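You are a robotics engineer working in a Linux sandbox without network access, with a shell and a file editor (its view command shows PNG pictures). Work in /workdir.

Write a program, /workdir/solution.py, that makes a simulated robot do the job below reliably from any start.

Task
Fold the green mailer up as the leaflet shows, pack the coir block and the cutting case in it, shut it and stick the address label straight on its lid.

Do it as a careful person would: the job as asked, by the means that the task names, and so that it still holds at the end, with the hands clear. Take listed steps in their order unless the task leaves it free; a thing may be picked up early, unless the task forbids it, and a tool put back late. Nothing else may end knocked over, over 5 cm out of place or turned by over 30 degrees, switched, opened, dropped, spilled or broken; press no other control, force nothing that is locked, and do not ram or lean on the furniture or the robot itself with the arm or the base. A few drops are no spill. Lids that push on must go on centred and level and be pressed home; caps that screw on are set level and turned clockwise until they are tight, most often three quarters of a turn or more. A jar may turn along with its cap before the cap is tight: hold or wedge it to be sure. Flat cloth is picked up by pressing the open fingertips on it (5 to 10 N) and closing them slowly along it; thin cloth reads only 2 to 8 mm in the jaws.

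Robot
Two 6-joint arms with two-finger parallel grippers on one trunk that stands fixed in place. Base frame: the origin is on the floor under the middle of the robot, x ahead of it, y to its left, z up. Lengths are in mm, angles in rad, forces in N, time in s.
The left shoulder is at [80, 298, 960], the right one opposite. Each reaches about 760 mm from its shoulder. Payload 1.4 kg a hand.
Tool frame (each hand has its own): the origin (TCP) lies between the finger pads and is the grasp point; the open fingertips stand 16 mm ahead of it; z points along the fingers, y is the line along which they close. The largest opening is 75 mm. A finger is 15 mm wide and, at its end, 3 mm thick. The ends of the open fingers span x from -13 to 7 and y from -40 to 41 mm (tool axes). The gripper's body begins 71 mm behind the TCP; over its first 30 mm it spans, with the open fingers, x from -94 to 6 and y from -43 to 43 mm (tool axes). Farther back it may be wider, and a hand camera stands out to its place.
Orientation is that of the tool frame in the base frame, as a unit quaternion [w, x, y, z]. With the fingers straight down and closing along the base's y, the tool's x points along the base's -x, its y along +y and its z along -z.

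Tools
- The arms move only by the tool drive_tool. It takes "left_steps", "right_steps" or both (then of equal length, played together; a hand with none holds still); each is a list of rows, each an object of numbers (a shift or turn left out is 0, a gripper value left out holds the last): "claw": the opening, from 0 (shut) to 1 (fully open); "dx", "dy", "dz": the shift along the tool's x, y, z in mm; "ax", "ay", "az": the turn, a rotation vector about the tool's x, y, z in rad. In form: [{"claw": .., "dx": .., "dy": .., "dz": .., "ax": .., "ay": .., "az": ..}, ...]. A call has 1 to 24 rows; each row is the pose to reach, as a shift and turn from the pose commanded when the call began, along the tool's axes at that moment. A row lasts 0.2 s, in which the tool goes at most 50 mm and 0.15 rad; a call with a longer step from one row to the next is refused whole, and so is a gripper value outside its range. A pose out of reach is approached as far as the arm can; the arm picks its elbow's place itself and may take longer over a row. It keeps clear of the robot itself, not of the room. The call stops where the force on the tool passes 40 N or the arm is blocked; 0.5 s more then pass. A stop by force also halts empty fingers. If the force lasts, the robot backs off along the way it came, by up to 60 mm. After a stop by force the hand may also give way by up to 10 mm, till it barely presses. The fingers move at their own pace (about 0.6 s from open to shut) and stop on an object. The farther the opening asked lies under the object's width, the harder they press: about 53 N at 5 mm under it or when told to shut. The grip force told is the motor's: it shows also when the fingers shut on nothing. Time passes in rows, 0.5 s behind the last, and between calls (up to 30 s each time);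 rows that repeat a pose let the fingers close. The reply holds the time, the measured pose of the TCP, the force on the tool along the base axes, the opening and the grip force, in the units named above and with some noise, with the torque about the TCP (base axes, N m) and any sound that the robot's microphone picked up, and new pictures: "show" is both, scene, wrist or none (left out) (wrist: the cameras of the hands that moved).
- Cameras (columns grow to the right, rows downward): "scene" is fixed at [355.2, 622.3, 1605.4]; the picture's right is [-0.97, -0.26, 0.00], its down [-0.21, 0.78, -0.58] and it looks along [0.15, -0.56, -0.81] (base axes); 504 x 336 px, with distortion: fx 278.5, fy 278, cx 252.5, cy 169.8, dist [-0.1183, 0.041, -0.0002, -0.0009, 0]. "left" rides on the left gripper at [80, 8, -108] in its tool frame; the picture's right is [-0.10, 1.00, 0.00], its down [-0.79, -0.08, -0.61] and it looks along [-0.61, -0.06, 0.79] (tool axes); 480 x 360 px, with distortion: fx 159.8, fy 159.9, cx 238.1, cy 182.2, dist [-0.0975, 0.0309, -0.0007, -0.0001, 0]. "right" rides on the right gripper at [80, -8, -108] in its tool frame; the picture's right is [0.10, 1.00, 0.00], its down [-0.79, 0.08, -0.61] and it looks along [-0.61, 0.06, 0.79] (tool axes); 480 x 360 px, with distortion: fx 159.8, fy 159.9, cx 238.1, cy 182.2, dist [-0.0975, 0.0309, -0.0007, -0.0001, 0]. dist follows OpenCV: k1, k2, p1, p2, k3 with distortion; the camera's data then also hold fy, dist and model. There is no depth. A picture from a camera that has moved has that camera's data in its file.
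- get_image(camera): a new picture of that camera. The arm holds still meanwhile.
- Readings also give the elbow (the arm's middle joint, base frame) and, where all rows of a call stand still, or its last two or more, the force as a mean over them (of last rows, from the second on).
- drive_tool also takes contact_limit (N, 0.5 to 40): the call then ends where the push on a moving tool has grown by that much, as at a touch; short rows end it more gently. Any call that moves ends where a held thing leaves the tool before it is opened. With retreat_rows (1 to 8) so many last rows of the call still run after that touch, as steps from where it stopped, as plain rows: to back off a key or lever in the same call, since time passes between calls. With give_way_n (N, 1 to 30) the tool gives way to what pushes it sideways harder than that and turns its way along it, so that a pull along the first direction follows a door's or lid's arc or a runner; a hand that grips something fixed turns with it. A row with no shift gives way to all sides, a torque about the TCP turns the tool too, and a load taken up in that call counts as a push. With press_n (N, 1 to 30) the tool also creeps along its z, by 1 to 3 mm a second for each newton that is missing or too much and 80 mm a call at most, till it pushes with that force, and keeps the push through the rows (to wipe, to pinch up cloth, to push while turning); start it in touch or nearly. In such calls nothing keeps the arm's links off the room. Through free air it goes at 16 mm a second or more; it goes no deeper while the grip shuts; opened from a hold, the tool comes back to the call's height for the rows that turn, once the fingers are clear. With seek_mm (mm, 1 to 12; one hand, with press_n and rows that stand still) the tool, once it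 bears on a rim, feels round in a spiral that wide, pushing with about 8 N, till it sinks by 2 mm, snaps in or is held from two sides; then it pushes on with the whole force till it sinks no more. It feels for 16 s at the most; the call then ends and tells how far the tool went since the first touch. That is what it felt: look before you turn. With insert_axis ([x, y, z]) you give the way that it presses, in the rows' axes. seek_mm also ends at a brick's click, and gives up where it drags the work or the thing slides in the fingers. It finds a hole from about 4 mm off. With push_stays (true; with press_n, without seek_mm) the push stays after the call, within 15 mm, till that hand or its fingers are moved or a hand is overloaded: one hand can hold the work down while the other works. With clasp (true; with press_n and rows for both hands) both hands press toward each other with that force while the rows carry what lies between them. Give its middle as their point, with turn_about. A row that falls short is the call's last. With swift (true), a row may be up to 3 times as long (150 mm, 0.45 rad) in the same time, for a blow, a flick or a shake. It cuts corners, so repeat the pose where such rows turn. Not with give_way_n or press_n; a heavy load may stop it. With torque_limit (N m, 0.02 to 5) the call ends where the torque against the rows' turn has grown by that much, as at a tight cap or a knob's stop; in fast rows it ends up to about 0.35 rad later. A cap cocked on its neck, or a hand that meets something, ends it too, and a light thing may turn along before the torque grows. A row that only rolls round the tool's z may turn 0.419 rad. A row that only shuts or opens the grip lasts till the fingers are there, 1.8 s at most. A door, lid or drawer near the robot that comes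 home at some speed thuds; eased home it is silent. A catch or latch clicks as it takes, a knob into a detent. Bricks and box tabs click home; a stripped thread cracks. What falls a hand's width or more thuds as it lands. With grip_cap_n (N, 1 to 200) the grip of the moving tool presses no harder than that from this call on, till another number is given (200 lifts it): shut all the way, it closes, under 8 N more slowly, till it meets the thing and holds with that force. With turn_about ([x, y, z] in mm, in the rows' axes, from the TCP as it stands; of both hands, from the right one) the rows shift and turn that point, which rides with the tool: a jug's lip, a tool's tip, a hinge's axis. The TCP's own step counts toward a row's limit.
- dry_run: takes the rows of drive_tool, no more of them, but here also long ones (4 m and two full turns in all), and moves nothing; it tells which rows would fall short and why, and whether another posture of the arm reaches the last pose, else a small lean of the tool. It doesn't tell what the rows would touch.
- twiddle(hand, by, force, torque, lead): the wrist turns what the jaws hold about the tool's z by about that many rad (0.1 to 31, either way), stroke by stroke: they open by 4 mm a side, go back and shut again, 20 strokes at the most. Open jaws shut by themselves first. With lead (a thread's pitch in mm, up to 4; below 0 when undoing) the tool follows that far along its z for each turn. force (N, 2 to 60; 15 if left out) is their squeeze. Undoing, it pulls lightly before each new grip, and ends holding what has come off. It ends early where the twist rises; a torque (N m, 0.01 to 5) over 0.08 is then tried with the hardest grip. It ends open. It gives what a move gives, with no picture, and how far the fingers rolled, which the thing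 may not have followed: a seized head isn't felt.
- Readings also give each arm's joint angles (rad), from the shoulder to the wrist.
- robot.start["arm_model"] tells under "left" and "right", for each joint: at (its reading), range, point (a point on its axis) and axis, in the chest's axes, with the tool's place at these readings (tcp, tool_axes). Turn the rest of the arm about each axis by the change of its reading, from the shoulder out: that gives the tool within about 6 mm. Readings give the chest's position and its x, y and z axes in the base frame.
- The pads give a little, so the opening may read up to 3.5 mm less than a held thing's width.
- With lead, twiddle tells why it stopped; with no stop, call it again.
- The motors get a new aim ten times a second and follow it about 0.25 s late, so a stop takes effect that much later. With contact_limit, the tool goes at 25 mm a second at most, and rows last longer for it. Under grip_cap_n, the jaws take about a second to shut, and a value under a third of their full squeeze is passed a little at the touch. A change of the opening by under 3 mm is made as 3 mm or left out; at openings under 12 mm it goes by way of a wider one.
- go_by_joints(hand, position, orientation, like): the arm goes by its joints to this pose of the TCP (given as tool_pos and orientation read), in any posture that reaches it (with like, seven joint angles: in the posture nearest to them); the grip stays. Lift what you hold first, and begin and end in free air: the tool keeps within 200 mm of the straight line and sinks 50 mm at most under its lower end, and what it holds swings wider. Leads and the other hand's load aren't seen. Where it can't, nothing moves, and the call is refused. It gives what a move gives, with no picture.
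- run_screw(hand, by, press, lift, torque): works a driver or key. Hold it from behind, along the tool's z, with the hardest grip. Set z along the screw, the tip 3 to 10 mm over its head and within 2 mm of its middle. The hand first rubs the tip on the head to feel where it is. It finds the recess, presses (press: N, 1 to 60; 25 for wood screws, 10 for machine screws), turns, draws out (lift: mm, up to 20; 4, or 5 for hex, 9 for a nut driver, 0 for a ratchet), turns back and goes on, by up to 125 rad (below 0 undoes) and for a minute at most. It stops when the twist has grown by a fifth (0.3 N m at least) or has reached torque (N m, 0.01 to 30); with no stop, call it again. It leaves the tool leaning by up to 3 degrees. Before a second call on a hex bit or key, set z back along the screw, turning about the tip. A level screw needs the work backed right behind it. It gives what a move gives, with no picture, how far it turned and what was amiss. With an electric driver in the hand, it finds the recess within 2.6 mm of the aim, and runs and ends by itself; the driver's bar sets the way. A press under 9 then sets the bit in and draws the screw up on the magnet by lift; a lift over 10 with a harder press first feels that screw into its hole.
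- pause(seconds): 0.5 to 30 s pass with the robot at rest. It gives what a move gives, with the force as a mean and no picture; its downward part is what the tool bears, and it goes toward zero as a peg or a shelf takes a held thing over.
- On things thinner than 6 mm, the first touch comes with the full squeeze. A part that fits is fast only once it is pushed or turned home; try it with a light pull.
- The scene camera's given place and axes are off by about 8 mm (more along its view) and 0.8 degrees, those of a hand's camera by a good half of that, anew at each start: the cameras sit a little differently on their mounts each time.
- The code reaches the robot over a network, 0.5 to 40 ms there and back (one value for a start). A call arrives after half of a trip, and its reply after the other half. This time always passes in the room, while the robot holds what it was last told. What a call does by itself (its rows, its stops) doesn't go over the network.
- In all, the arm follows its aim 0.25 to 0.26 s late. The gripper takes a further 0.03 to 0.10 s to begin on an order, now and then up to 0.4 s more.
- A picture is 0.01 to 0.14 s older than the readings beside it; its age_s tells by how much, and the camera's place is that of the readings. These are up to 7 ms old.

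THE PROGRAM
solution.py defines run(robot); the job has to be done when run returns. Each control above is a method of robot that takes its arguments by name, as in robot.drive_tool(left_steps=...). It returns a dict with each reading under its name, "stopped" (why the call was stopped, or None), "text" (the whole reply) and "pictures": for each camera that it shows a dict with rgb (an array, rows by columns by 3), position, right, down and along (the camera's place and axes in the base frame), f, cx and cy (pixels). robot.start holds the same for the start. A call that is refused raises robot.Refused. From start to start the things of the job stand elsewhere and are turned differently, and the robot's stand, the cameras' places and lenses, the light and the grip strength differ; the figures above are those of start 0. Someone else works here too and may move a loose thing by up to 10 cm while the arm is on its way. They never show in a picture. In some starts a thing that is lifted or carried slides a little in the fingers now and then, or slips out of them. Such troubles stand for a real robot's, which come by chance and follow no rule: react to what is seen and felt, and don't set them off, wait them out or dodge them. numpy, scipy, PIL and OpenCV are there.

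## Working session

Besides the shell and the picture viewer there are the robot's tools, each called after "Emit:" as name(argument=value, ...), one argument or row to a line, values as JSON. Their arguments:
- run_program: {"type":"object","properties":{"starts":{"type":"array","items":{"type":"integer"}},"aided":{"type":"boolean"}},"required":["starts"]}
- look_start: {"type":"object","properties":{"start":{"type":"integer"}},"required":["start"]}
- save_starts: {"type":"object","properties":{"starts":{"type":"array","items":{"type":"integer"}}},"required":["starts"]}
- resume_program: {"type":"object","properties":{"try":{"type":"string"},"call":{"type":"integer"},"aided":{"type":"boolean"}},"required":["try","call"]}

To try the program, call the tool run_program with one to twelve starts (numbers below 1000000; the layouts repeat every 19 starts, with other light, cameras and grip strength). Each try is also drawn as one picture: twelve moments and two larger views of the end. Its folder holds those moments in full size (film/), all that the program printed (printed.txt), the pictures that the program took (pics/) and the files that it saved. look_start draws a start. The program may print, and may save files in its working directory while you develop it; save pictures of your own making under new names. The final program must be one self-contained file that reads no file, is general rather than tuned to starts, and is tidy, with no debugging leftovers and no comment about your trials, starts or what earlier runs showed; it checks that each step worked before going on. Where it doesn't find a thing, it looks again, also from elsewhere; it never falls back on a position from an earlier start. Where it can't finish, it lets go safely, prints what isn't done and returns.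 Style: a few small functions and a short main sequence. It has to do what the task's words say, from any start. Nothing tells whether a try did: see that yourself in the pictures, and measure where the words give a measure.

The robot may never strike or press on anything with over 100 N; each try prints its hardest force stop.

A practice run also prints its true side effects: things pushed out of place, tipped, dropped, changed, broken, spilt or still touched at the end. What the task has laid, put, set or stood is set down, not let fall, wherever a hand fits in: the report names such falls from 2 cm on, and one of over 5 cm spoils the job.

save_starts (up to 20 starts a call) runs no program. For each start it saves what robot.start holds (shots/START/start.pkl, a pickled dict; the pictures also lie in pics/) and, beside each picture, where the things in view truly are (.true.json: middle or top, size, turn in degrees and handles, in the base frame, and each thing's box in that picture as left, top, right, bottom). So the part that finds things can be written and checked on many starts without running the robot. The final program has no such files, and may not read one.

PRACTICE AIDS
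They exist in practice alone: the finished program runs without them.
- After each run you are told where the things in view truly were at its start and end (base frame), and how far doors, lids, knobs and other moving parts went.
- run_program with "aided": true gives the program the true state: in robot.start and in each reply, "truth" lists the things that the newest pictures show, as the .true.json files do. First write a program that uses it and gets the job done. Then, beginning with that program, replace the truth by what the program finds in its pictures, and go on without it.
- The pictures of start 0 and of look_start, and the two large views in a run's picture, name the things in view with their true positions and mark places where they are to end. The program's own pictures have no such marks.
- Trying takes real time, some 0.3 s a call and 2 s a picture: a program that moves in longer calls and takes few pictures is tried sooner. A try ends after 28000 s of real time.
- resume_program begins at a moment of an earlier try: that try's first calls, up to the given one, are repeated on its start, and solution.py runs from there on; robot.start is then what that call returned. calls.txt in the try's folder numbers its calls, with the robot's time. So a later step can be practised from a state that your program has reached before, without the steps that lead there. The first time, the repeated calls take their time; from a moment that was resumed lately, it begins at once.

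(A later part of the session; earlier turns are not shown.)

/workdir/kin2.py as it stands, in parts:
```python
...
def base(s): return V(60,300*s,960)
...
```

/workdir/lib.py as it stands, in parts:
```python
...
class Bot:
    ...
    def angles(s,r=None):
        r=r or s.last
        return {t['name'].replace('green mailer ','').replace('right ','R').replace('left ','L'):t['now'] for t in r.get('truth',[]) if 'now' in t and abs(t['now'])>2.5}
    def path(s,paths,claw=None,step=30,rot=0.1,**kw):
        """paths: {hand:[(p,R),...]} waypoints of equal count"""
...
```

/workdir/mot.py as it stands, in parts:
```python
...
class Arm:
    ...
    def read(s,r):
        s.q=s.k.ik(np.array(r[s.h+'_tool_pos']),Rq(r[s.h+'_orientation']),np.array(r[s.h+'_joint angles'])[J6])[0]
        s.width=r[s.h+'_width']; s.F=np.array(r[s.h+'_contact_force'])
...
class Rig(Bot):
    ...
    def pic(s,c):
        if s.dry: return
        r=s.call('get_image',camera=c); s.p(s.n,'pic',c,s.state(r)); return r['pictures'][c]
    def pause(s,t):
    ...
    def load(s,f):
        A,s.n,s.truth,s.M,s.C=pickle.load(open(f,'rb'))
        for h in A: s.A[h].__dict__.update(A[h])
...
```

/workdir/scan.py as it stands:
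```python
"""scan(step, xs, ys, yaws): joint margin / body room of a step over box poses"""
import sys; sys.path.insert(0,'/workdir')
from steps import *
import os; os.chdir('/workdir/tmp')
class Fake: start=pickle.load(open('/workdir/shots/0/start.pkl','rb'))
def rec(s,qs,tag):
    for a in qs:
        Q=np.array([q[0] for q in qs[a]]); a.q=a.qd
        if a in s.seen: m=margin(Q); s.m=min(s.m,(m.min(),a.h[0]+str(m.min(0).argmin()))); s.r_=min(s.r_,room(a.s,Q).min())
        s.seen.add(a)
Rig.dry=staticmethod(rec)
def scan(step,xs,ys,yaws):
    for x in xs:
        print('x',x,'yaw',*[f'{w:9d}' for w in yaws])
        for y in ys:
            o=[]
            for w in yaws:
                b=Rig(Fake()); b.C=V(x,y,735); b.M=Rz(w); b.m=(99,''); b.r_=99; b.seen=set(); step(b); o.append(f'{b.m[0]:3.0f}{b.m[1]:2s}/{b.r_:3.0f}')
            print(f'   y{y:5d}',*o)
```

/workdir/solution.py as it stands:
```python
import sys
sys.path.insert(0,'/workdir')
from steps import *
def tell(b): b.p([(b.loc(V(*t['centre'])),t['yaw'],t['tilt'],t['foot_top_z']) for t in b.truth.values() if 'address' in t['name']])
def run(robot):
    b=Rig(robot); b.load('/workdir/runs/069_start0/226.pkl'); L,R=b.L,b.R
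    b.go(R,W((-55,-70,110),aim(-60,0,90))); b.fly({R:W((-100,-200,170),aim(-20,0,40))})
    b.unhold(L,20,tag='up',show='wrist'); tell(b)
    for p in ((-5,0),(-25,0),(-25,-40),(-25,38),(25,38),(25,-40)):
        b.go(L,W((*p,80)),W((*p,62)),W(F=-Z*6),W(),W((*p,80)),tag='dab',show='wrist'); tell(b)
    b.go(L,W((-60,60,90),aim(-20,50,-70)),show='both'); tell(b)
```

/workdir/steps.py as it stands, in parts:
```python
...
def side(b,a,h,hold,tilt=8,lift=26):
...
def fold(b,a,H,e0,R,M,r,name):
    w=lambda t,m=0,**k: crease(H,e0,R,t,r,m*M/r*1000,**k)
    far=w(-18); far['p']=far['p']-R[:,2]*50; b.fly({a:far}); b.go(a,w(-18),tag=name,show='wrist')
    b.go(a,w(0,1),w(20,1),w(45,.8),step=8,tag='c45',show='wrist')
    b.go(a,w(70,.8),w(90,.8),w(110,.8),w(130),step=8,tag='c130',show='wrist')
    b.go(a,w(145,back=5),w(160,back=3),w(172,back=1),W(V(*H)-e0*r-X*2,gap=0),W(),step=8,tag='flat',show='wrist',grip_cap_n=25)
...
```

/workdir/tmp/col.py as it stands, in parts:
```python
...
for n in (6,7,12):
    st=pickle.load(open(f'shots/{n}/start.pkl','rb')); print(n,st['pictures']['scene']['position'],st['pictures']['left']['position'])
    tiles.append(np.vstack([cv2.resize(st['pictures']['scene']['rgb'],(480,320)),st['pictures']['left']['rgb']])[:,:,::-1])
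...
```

View /workdir/tmp/c.png

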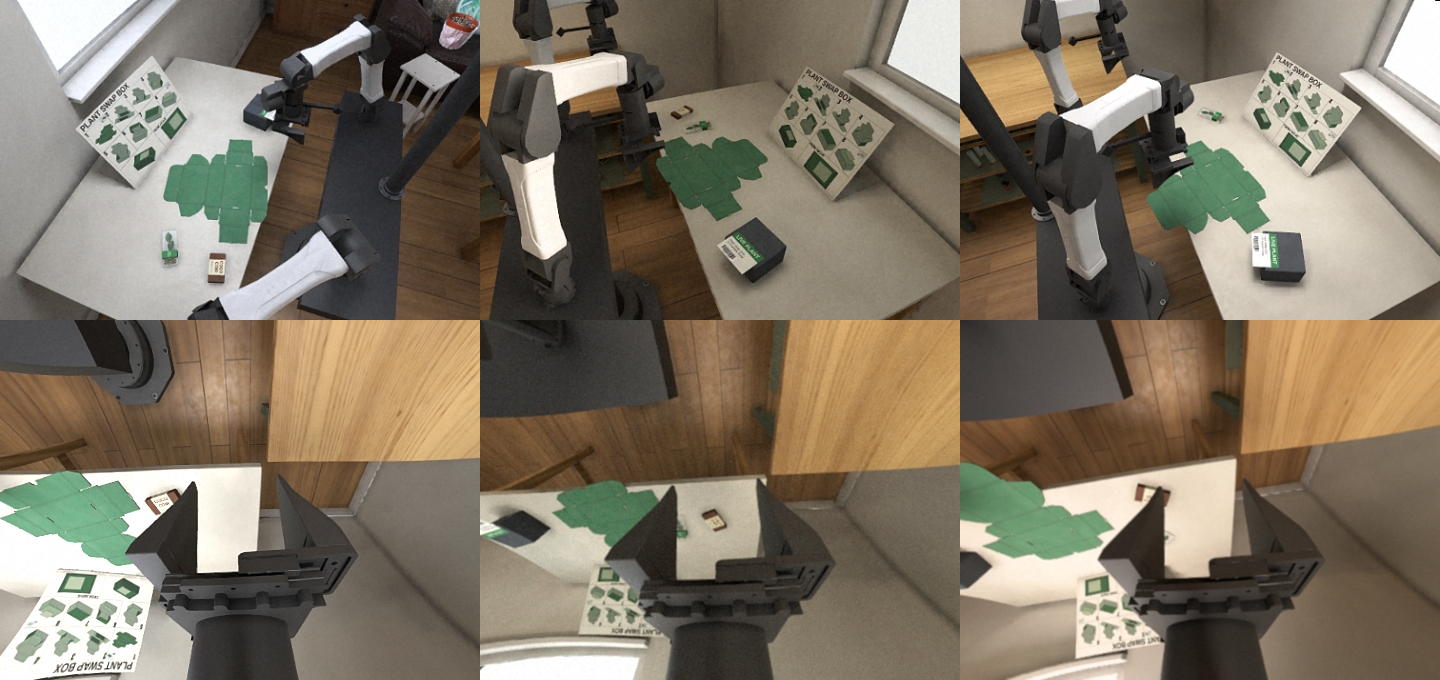

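```bash
cd /workdir; mkdir -p src old; mv mot.py scan.py old/
cat > src/1_geometry.py <<'E'
"""Fold the mailer, pack the coir block and the cutting case, shut the lid and stick the label on.

Lengths are in mm, forces in N and angles in degrees; only joint angles are in rad.
The mailer's frame has u towards the lid, v to the left and z up from the table.
"""
from dataclasses import dataclass, replace

import cv2
import numpy as np
from numpy.linalg import norm
from scipy.optimize import least_squares
from scipy.spatial import cKDTree
from scipy.spatial.transform import Rotation

X, Y, Z = np.eye(3)
NIL = np.zeros(3)
TABLE = 735.0


class Trouble(Exception):
    """A step did not go as it should."""


# ---------------------------------------------------------------- geometry

def vec(*values):
    return np.array(values, float)


def unit(v):
    return v / norm(v, axis=-1, keepdims=True)


def sin(angle):
    return np.sin(np.radians(angle))


def cos(angle):
    return np.cos(np.radians(angle))


def wrap(angle, period=360):
    return (angle + period / 2) % period - period / 2


def bearing(v):
    return np.degrees(np.arctan2(v[1], v[0]))


def turn(axis, angle=1):
    return Rotation.from_rotvec(np.asarray(axis, float) * angle, degrees=True).as_matrix()


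def turn_of(R):
    return Rotation.from_matrix(R).as_rotvec(degrees=True)


def tool(along, x_hint):
    """The hand's axes with the fingers pointing along a direction."""
    z = unit(along)
    y = unit(np.cross(z, x_hint))
    return np.stack([np.cross(y, z), y, z], -1)


def aim(lean_u=0, lean_v=0, roll=0):
    """Fingers down, the hand leaning towards u and v; at roll 0 its camera is on the -u side."""
    return turn(vec(-lean_v, lean_u, 0)) @ turn(Z, roll) @ np.diag([-1.0, 1, -1])


@dataclass
class Pose:
    p: np.ndarray
    R: np.ndarray

    def __call__(self, points):
        return self.p + np.asarray(points, float) @ self.R.T

    def __matmul__(self, other):
        return Pose(self(other.p), self.R @ other.R)

    @property
    def inverse(self):
        return Pose(-self.p @ self.R, self.R.T)

    @property
    def yaw(self):
        return bearing(self.R[:, 0])


def flat(x, y, yaw=0, z=0):
    """A level pose at a height above the table."""
    return Pose(vec(x, y, TABLE + z), turn(Z, yaw))


def levelled(pose, z=0):
    return flat(*pose.p[:2], pose.yaw, z)


@dataclass
class Way:
    """A waypoint of the fingertips. What is None stays as it is; push and twist fall to nil."""
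    p: object = None
    R: object = None
    gap: object = None
    push: object = 0
    twist: object = 0


def behind(way, distance, **changes):
    """The waypoint drawn back along the fingers."""
    return replace(way, p=way.p - way.R[:, 2] * distance, push=0, **changes)


ROOM = flat(0, 0)


E
cat > src/2_arms.py <<'E'
# ---------------------------------------------------------------- arms

LINKS = (264.0, 252.3, 74.0)
WRIST = vec(-44, 0, -182.6)                                  # from the fingertips, in the hand's axes
LOWEST = np.radians([-150, -88, 3, -74, -88, -118])
HIGHEST = np.radians([150, 118, 161, 102, 88, 118])
STIFFNESS = vec(80, 80, 80, 10, 10, 10) * 1000               # N mm / rad
FRICTION = vec(4, 14, 10, 11, 8, 9) / 1000                   # rad by which a joint trails its command
HAND = np.array([(0, 1, -8, 9), (-12, 1, -30, 22), (-28, 1, -58, 38),          # x, side, z, radius
                 (0, -1, -8, 9), (-12, -1, -30, 22), (-28, -1, -58, 38),
                 (-70, 0, -88, 50), (-25, 0, -88, 52), (-44, 0, -136, 34),
                 (25, 0, -136, 22), (83, 0, -132, 30)], float)
RADII = np.r_[HAND[:, 3], 44, 40, 50, 42, 42, 42]


def spin(axis, angle):
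    R = np.zeros(np.shape(angle) + (3, 3))
    i, j = (axis + 1) % 3, (axis + 2) % 3
    R[..., axis, axis] = 1
    R[..., i, i] = R[..., j, j] = np.cos(angle)
    R[..., j, i] = np.sin(angle)
    R[..., i, j] = -np.sin(angle)
    return R


def shoulder(side):
    return vec(60, 300 * side, 960)


def forward(side, q):
    """Place and axes of the fingertips, and a point on and the direction of each joint's axis."""
    R = base = spin(2, q[..., 0])
    points = [shoulder(side) + 0 * R[..., 0], shoulder(side) + 20 * R[..., 0]]
    for k, length in enumerate(LINKS, 1):
        R = R @ spin(1, q[..., k])
        points.append(points[-1] + length * R[..., 2])
    hand = R @ spin(0, q[..., 4]) @ spin(2, q[..., 5])
    axes = [base[..., 2]] + [base[..., 1]] * 3 + [R[..., 0], hand[..., 2]]
    return points[-1] - hand @ WRIST, hand, np.stack(points + points[-1:], -2), np.stack(axes, -2)


def backward(side, p, R):
    """Joint angles for a pose of the fingertips; beyond reach the elbow's angle is negative."""
    upper, fore, neck = LINKS
    wrist = p + R @ WRIST - shoulder(side)
    q0 = np.arctan2(wrist[..., 1], wrist[..., 0])
    R = spin(2, -q0) @ R
    pitch = np.arctan2(R[..., 0, 2], R[..., 2, 2]) % (2 * np.pi)
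    q4 = -np.arcsin(R[..., 1, 2].clip(-1, 1))
    out = np.hypot(wrist[..., 0], wrist[..., 1]) - 20 - neck * np.sin(pitch)
    up = wrist[..., 2] - neck * np.cos(pitch)
    bend = (out ** 2 + up ** 2 - upper ** 2 - fore ** 2) / (2 * upper * fore)
    q2 = np.arccos(bend.clip(-1, 1)) - np.maximum(bend - 1, 0)
    q1 = np.arctan2(out, up) - np.arctan2(fore * np.sin(q2), upper + fore * np.cos(q2))
    R = spin(0, -q4) @ spin(1, -pitch) @ R
    return np.stack([q0, q1, q2, pitch - q1 - q2, q4, np.arctan2(R[..., 1, 0], R[..., 0, 0])], -1)


def slack(q):
    """Degrees left to the nearest end of a joint's range."""
    return np.degrees(np.minimum(q - LOWEST, HIGHEST - q)).min(-1)


def trunk_room(side, q):
    """How far the arm is from the plate that carries the shoulders."""
    p, R, points, _ = forward(side, q)
    parts = np.stack([p + R @ vec(84, 0, -132), p + R @ vec(-36, 0, -73), p + R @ vec(-20, 0, -20),
                      points[..., 4, :], points[..., 3, :]], -2)
    away = np.hypot((parts[..., 0] - 159).clip(0), (abs(parts[..., 2] - 824.5) - 23.5).clip(0))
    return (away - vec(24, 76, 52, 40, 55)).min(-1)


class Arm:
    """One arm: its calibration, what it was told last, and the mailer's pose as it sees it."""

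    def __init__(self, name, start):
        self.name, self.side = name, 1 if name == 'left' else -1
        self.read(start)
        self.offset, self.shift = np.zeros(6), NIL
        self.mount = Pose(*forward(self.side, self.q)[:2]).inverse @ camera_pose(start['pictures'][name])
        self.wanted = self.sent = self.q
        self.drift, self.trim = np.zeros(6), np.zeros(6)
        self.push = self.twist = self.lever = NIL
        self.gap, self.adrift, self.frame = 75.0, False, ROOM

    def read(self, reply):
        R = Rotation.from_quat(np.roll(reply[self.name + '_orientation'], -1)).as_matrix()
        self.q = backward(self.side, reply[self.name + '_tool_pos'] + 16 * R[:, 2], R)
        self.width = reply[self.name + '_width']

    def pose(self, q):
        p, R = forward(self.side, q + self.offset)[:2]
        return Pose(p + self.shift, R)

    def joints(self, p, R):
        return backward(self.side, p - self.shift, R) - self.offset

    def reaches(self, q, margin=4):
        return (slack(q) > margin) & (trunk_room(self.side, q) > 4 * margin)

    def solve(self, p, R):
        q = self.joints(p, R)
        if not self.reaches(q, 0):
            raise Trouble(f'the {self.name} arm cannot reach {p.round()}')
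        return q

    def here(self, frame=None):
        """The pose that the fingertips are meant to have, as a waypoint."""
        pose = (frame or self.frame).inverse @ self.pose(self.wanted)
        return Way(pose.p, pose.R)

    def spheres(self, q, gap=None):
        """Centres of the spheres (RADII) that wrap hand and forearm."""
        p, R, points, axes = forward(self.side, q + self.offset)
        hand = HAND[:, :3] * vec(1, (self.gap if gap is None else gap) / 2, 1)
        wrist, neck, elbow = points[..., 4, :], points[..., 3, :], points[..., 2, :]
        arm = [wrist, wrist - 65 * axes[..., 4, :]] + [neck + (elbow - neck) * t for t in (0, .3, .6, .9)]
        return np.concatenate([p[..., None, :] + hand @ np.swapaxes(R, -1, -2), np.stack(arm, -2)], -2) + self.shift

    def command(self, q, push, twist, gap):
        """What to tell the soft joints so that they reach q against friction and press as asked."""
        self.drift = np.clip(self.drift + (q - self.wanted) / 0.002, -1, 1)
        self.wanted, self.push, self.twist, self.gap = q, push, twist, gap
        p, R, points, axes = forward(self.side, q)
        torque = np.cross(axes, p + R @ self.lever - points) @ push + axes @ twist
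        return np.clip(q + FRICTION * self.drift + self.trim + torque / STIFFNESS, LOWEST + .01, HIGHEST - .01), gap

    def tcp(self, q):
        p, R = forward(self.side, q)[:2]
        return Pose(p - 16 * R[:, 2], R)

    def steps(self, rows):
        origin, steps = self.tcp(self.sent).inverse, []
        for self.sent, gap in rows:
            step = origin @ self.tcp(self.sent)
            values = np.r_[step.p, np.radians(turn_of(step.R)), gap / 75].tolist()
            steps.append(dict(zip(('dx', 'dy', 'dz', 'ax', 'ay', 'az', 'claw'), values)))
        return steps


def subdivided(rows):
    """The arms' rows, split so that no step is longer than the robot takes."""
    fine = {arm: [] for arm in rows}
    for row in zip(*rows.values()):
        last = {arm: fine[arm][-1][0] if fine[arm] else arm.sent for arm in rows}
        moves = [arm.tcp(last[arm]).inverse @ arm.tcp(q) for arm, (q, _) in zip(rows, row)]
        parts = 1 + int(max(max(norm(move.p) / 46, norm(turn_of(move.R)) / 8) for move in moves))
        for arm, (q, gap) in zip(rows, row):
            fine[arm] += [(between, gap) for between in np.linspace(last[arm], q, parts + 1)[1:]]
    return fine


E
cat > src/3_vision.py <<'E'
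# ---------------------------------------------------------------- the mailer's shape

def mirrored(half):
    return half + [(u, -v) for u, v in half[::-1]]


def blank_panels():
    """name: (parent, a point on the hinge, the hinge's axis, outline), all as the blank lies flat."""
    panels = {
        'floor': (None, (0, 0), (0, 1), mirrored([(-51.5, 95.7), (51.5, 95.7)])),
        'front': ('floor', (-51.5, 0), (0, 1),
                  mirrored([(-98.6, .1), (-103.4, 8.5), (-110, 10.5), (-110, 92.4), (-51.5, 92.4)])),
        'back': ('floor', (51.5, 0), (0, -1), mirrored([(51.5, 92.4), (110.8, 92.4)])),
        'lid': ('back', (110.8, 0), (0, -1), mirrored([(110.8, 85), (210.2, 85)])),
        'flap': ('lid', (210.2, 0), (0, -1), mirrored([(210.2, 80), (241.7, 80), (250.7, 77.6), (258.6, 71), (262.8, 60)]))}
    ear = [(54.5, 92.4), (108, 92.4), (106.3, 116), (92.3, 140), (58, 140), (55, 136)]
    for name, s in (('left ', 1), ('right ', -1)):
        for part, parent, outline in (
                ('front ear', 'front', [(-u, v) for u, v in ear]),
                ('back ear', 'back', ear),
                ('outer', 'floor', [(53, 95.7), (53, 154.8), (-53, 154.8), (-53, 95.7)]),
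                ('top', name + 'outer', [(49.5, 154.8), (49.2, 161.7), (-49.2, 161.7), (-49.5, 154.8)]),
                ('inner', name + 'top', [(49.2, 161.7), (46, 219), (9, 219), (9, 222), (-9, 222), (-9, 219),
                                         (-46, 219), (-49.2, 161.7)]),
                ('wing', 'lid', [(112, 85), (118.6, 103.4), (131.7, 118.3), (154.3, 134.3), (186, 134.3), (203, 85)])):
            panels[name + part] = (parent, (0, s * outline[0][1]), (s, 0), [(u, s * v) for u, v in outline])
    return panels


def panel_map():
    """The number of the panel (from 1) at each millimetre of the flat blank."""
    grid = np.zeros((600, 600), np.uint8)
    for k, panel in enumerate(PANELS.values()):
        cv2.fillPoly(grid, [np.int32((np.array(panel[3])[:, ::-1] + 300) * 16)], k + 1, shift=4)
    return grid


def panel_at(points):
    cells = np.clip(np.rint(points[..., :2]) + 300, 0, 599).astype(int)
    return PANEL_MAP[cells[..., 0], cells[..., 1]].astype(int) - 1


def panel_rims():
    """Points round each panel, their outward normals and their panel's number."""
    rims = []
    for k, panel in enumerate(PANELS.values()):
        corners = np.array(panel[3], np.float32)
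        hand = np.sign(cv2.contourArea(corners, True))
        for a, b in zip(corners, np.roll(corners, -1, 0)):
            count = int(norm(b - a) / 5)
            rims += [(*(a + (b - a) * (i + .5) / count), 0, *np.cross(unit(vec(*(b - a), 0)), Z * hand), k)
                     for i in range(count)]
    rims = np.array(rims)
    return rims[:, :3], rims[:, 3:6], rims[:, 6].astype(int)


def lineage(name):
    return [name] + lineage(PANELS[name][0]) if name else []


PANELS = blank_panels()
PANEL_MAP = panel_map()
RIM, RIM_OUT, RIM_PANEL = panel_rims()
HINGES = np.array([[(*panel[1], 1.5), (*panel[2], 0)] for panel in PANELS.values()])
CARRIES = np.array([[hinge in lineage(name) for hinge in PANELS] for name in PANELS])
FACES = np.mgrid[-108:263:12, -216:217:12, 1.5:2].reshape(3, -1).T
FACES = FACES[panel_at(FACES) >= 0]


def folded(pose, angles):
    """Shift and turn that take each panel from the flat blank to where it is."""
    poses = {None: pose}
    for (name, panel), (point, axis) in zip(PANELS.items(), HINGES):
        R = turn(axis, angles.get(name, 0))
        poses[name] = poses[panel[0]] @ Pose(point - R @ point, R)
    return np.array([poses[name].p for name in PANELS]), np.array([poses[name].R for name in PANELS])


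def each(matrices, vectors):
    return np.einsum('...ij,...j->...i', matrices, vectors)


def card_points(pose, angles, points=FACES):
    shifts, turns = folded(pose, angles)
    panels = panel_at(points)
    return shifts[panels] + each(turns[panels], points)


# ---------------------------------------------------------------- seeing

def camera_pose(picture):
    axes = np.array([picture['right'], picture['down'], picture['along']]).T
    return Pose(np.array(picture['position']), Rotation.from_matrix(axes).as_matrix())


class View:
    """A picture together with the pose of its camera."""

    def __init__(self, picture, pose):
        self.rgb = cv2.GaussianBlur(picture['rgb'].astype(np.float32), (0, 0), 0.7)
        self.pose, self.dist = pose, picture['dist']
        self.focal, self.centre = vec(picture['f'], picture['fy']), vec(picture['cx'], picture['cy'])

    def project(self, points):
        local = self.pose.inverse(points)
        xy = (local[..., :2] / np.maximum(local[..., 2:], 1)).clip(-3, 3)
        k1, k2, p1, p2, _ = self.dist
        r2 = (xy ** 2).sum(-1, keepdims=True)
        xy = xy * (1 + k1 * r2 + k2 * r2 ** 2 + 2 * (xy @ vec(p2, p1))[..., None]) + r2 * vec(p2, p1)
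        return xy * self.focal + self.centre

    def shows(self, pixels):
        return ((pixels > 4) & (pixels < vec(*self.rgb.shape[1::-1]) - 5)).all(-1)


def sample(image, pixels):
    return cv2.remap(image, pixels.astype(np.float32), None, cv2.INTER_LINEAR)


def greenness(rgb):
    return (rgb[..., 1] - np.maximum(rgb[..., 0], rgb[..., 2])) / (rgb[..., 1] + 10)


def first_panel(eye, points, shifts, turns):
    """The panel that the sight line through each point meets first, or -1."""
    origins = np.einsum('kij,ki->kj', turns, eye - shifts)[:, None]
    rays = (points - eye) @ turns
    depth = (1.5 - origins[..., 2]) / (rays[..., 2] + 1e-9)
    hit = (depth > 0) & (panel_at(origins + depth[..., None] * rays) == np.arange(len(turns))[:, None])
    return np.where(hit.any(0), np.where(hit, depth, np.inf).argmin(0), -1)


def silhouette(view, shifts, turns):
    """Points on the mailer's outline as the camera sees it, their panels, pixels and outward directions."""
    eye, turned = view.pose.p, turns[RIM_PANEL]
    middle = shifts[RIM_PANEL] + each(turned, RIM + 1.5 * Z)
    sight, face, out = middle - eye, turned[..., 2], each(turned, RIM_OUT)
    points = middle - 1.5 * face * np.sign((face * sight).sum(1))[:, None]
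    across = unit(np.cross(np.cross(face, out), sight))
    across *= np.sign((across * out).sum(1))[:, None]
    pixels, tangent = view.project(points), view.project(points + np.cross(face, out))
    normal = unit((tangent - pixels)[:, ::-1] * vec(1, -1) + 1e-9)
    normal *= np.sign(((view.project(points + across) - pixels) * normal).sum(1))[:, None]
    keep = view.shows(pixels) & (first_panel(eye, middle - 3 * across, shifts, turns) == RIM_PANEL)
    keep &= first_panel(eye, middle + 4 * across, shifts, turns) < 0
    return points[keep], RIM_PANEL[keep], pixels[keep], normal[keep]


def edge_offsets(view, pixels, normal, reach):
    """Pixels along each normal to the nearest step from green to something paler (nan if there is none)."""
    along = np.arange(-reach - 3, reach + 3.1, 0.5)
    profile = sample(view.rgb, pixels[:, None] + normal[:, None] * along[:, None])
    green, red = greenness(profile), profile[..., 0]
    step = (green[:, :-12] > 0.12) & (green[:, 12:] < 0.08) & (red[:, 12:] > 1.3 * red[:, :-12])
    rise = np.gradient(red, axis=1)
    score = np.where(step, rise[:, 6:-6] / (red[:, 12:] + 1), 0) * np.exp(-(along[6:-6] / (reach + 1)) ** 2)
    best = score.argmax(1) + 6
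    before, peak, after = (rise[np.arange(len(best)), best + k] for k in (-1, 0, 1))
    fine = np.clip(0.5 * (before - after) / np.minimum(before - 2 * peak + after, -1e-3), -1, 1)
    return np.where(score.max(1) > 0.02, along[best] + fine / 2, np.nan)


@dataclass
class Sighting:
    pose: Pose
    angles: dict
    match: float                                             # share of the outline that was seen where expected
    count: int


def fit_mailer(view, pose, angles, loose, spread=(12, 12, 4, 1, 1, 4), reach=20):
    """Fit the mailer's pose and its hinges' angles to a picture; loose holds the doubt of each hinge."""
    doubt = np.r_[spread, [loose.get(name, 0.01) for name in PANELS]]
    change, now, bent = np.zeros(len(doubt)), pose, angles
    for reach in np.geomspace(reach, 2, 12):
        shifts, turns = folded(now, bent)
        points, panels, pixels, normal = silhouette(view, shifts, turns)
        if len(points) < 20:
            return Sighting(pose, angles, 0, 0)
        offsets = edge_offsets(view, pixels, normal, round(reach))
        pull = np.stack([((view.project(points + d) - pixels) * normal).sum(1) for d in np.eye(3)], 1)
        swings = np.cross(each(turns, HINGES[:, 1]), points[:, None] - shifts - each(turns, HINGES[:, 0]))
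        slopes = np.c_[pull, np.radians(np.cross(points - now.p, pull)),
                       np.radians(each(swings, pull)) * CARRIES[panels]]
        seen = np.isfinite(offsets)
        slopes, offsets, move = slopes[seen], offsets[seen], np.zeros(len(doubt))
        for _ in range(4):
            weight = 0.3 / ((reach / 3) ** 2 + (offsets - slopes @ move) ** 2)
            move = np.linalg.solve(slopes.T * weight @ slopes + np.diag(doubt ** -2.0),
                                   slopes.T * weight @ offsets - change / doubt ** 2)
        change += move
        now = Pose(pose.p + change[:3], turn(change[3:6]) @ pose.R)
        bent = {name: angles.get(name, 0) + extra for name, extra in zip(PANELS, change[6:])}
    count = int((abs(offsets - slopes @ move) < 1.3).sum())
    hidden = sample(view.rgb, (pixels + 3 * normal)[None])[0].max(1) < 70
    return Sighting(now, bent, count / max((seen | ~hidden).sum(), 1), count)


def best_places(maps, points, guess, span, yaw_span, step, count=1):
    """Level poses about a guess at which the points best cover their score maps: (view, image, weights)."""
    grid = np.mgrid[-span:span + .1:step, -span:span + .1:step, 0:1].reshape(3, -1).T + guess.p
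    pitch = np.degrees(step / norm(points[:, :2], axis=1).max()) * 1.5
    yaws = guess.yaw + np.linspace(-yaw_span, yaw_span, 2 * int(np.ceil(yaw_span / pitch)) + 1)
    scores = np.zeros((len(yaws), len(grid)))
    for row, yaw in zip(scores, yaws):
        placed = grid[:, None] + points @ turn(Z, yaw).T
        for view, image, weights in maps:
            row += (sample(image, view.project(placed)).reshape(len(grid), len(points), -1) * weights).sum((1, 2))
    places = []
    for _ in range(count):
        i, j = np.unravel_index(scores.argmax(), scores.shape)
        places.append((Pose(grid[j], turn(Z, yaws[i])), scores[i, j] / len(points) / len(maps)))
        scores[abs(wrap(yaws - yaws[i])) < 2.5 * pitch] -= 1e6 * (norm(grid - grid[j], axis=1) < 2.5 * step)
    return places


def search_mailer(view, guess, angles, loose, span, yaw_span):
    """Look for the mailer far and wide, then fit it."""
    green = greenness(view.rgb) > 0.12
    image = np.float32(np.where(green, 1, np.where(view.rgb.max(2) < 70, 0, -1)))
    points = card_points(Pose(NIL, np.eye(3)), angles, FACES[::4])
    places = best_places([(view, image, 1)], points, levelled(guess), span, yaw_span, 16, 5)
    fits = [fit_mailer(view, place, angles, loose, (25, 25, 12, 4, 4, 8)) for place, _ in places]
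    return max(fits, key=lambda fit: fit.match * fit.count)


E
cat > build <<'E'
#!/bin/bash
cd /workdir; cat src/[0-9]*.py > fold.py; python3 -m py_compile fold.py && (cat fold.py; [ "$1" != final ] && cat dev.py) > solution.py; true
E
chmod +x build; cat src/[0-9]*.py > fold.py
cat > tmp/v1.py <<'E'
import sys,pickle,json,time; sys.path.insert(0,'/workdir')
from fold import *
np.set_printoptions(precision=1,suppress=True,linewidth=200)
for n in range(19):
    st=pickle.load(open(f'/workdir/shots/{n}/start.pkl','rb')); T=json.load(open(f'/workdir/shots/{n}/pics/000_scene.true.json')); T=T['things'] if isinstance(T,dict) else T
    t=[t for t in T if t['name']=='green mailer']; o=[n,t and t[0]['centre'][:2]]
    for k in ('scene','left','right'):
        c=st['pictures'][k]; v=View(c,camera_pose(c)); t0=time.time(); s=search_mailer(v,flat(440,60),{},{},200,180)
        o+=['|',s.pose.p.round().astype(int),round(s.pose.yaw),round(s.match,2),s.count]
    print(*o,round(time.time()-t0,1))
E
python3 tmp/v1.py
```

```text
0 [463.0, 121.0] | [474 118 729] 8 0.96 246 | [485 122 740] 13 0.95 242 | [455 146 750] 10 0.95 231 1.1
1 [459.0, 185.0] | [464 177 743] -17 0.99 304 | [449 182 742] -17 0.95 247 | [457 203 735] -11 0.96 241 1.1
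2 [387.0, 83.0] | [399  92 746] 54 0.93 204 | [376  88 734] 53 0.94 250 | [383  95 752] 52 0.86 213 1.1
3 [493.0, 11.0] | [501  17 735] 4 0.94 231 | [493 -16 743] 4 0.91 229 | [494   7 733] 1 0.94 222 1.0
4 [491.0, 171.0] | [482 160 740] -71 0.93 225 | [479 171 728] -70 0.78 185 | [487 197 753] -72 0.77 193 1.0
5 [384.0, 103.0] | [396 107 727] 7 0.83 232 | [415 105 737] 9 0.88 173 | [379 124 747] 8 0.83 207 1.1
6 [459.0, 78.0] | [454  84 731] 16 0.94 278 | [427  80 719] 12 0.81 210 | [468 108 770] 15 0.9 206 1.2
7 [480.0, 72.0] | [474  62 749] 10 0.97 241 | [464  83 712] 9 0.75 126 | [471  78 737] 12 0.89 191 1.1
8 [422.0, 158.0] | [433 154 732] 9 0.86 241 | [421 160 722] 12 0.97 253 | [430 160 748] 3 0.97 236 1.1
9 [451.0, -16.0] | [435 -24 741] 59 0.92 255 | [437 -22 724] 56 0.85 227 | [455  -8 737] 56 0.83 203 1.1
10 [379.0, 11.0] | [386  17 737] -32 0.86 260 | [364  11 727] -35 0.88 231 | [395  29 760] -34 0.92 242 1.2
11 [405.0, 69.0] | [427  67 740] -5 0.98 298 | [377  64 715] -8 0.96 263 | [416  65 728] -4 0.93 244 1.1
12 [511.0, 2.0] | [510   0 728] -170 0.92 246 | [509 -38 758] -169 0.83 195 | [518  10 749] -173 0.71 183 1.1
13 [500.0, 85.0] | [512  98 735] 152 0.97 247 | [511  85 739] 154 0.85 207 | [477  84 718] 155 0.73 172 1.2
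14 [436.0, -30.0] | [420 -32 744] -54 0.98 281 | [443 -15 716] -55 0.93 234 | [425 -10 734] -55 0.86 200 1.2
15 [359.0, 78.0] | [341  66 735] 3 0.96 253 | [344  87 732] 5 0.96 274 | [341  89 748] 5 0.97 140 1.2
16 [471.0, 53.0] | [453  48 729] -32 0.59 161 | [469  45 735] -33 0.91 233 | [472  51 745] -34 0.9 221 1.2
17 [429.0, -65.0] | [424 -54 726] 15 0.97 251 | [434 -91 745] 15 0.98 247 | [381 -74 720] 20 0.96 261 1.2
18 [359.0, 109.0] | [354 130 744] -1 0.97 212 | [369 114 725] 0 0.83 226 | [350  96 726] -3 0.77 196 1.5
```

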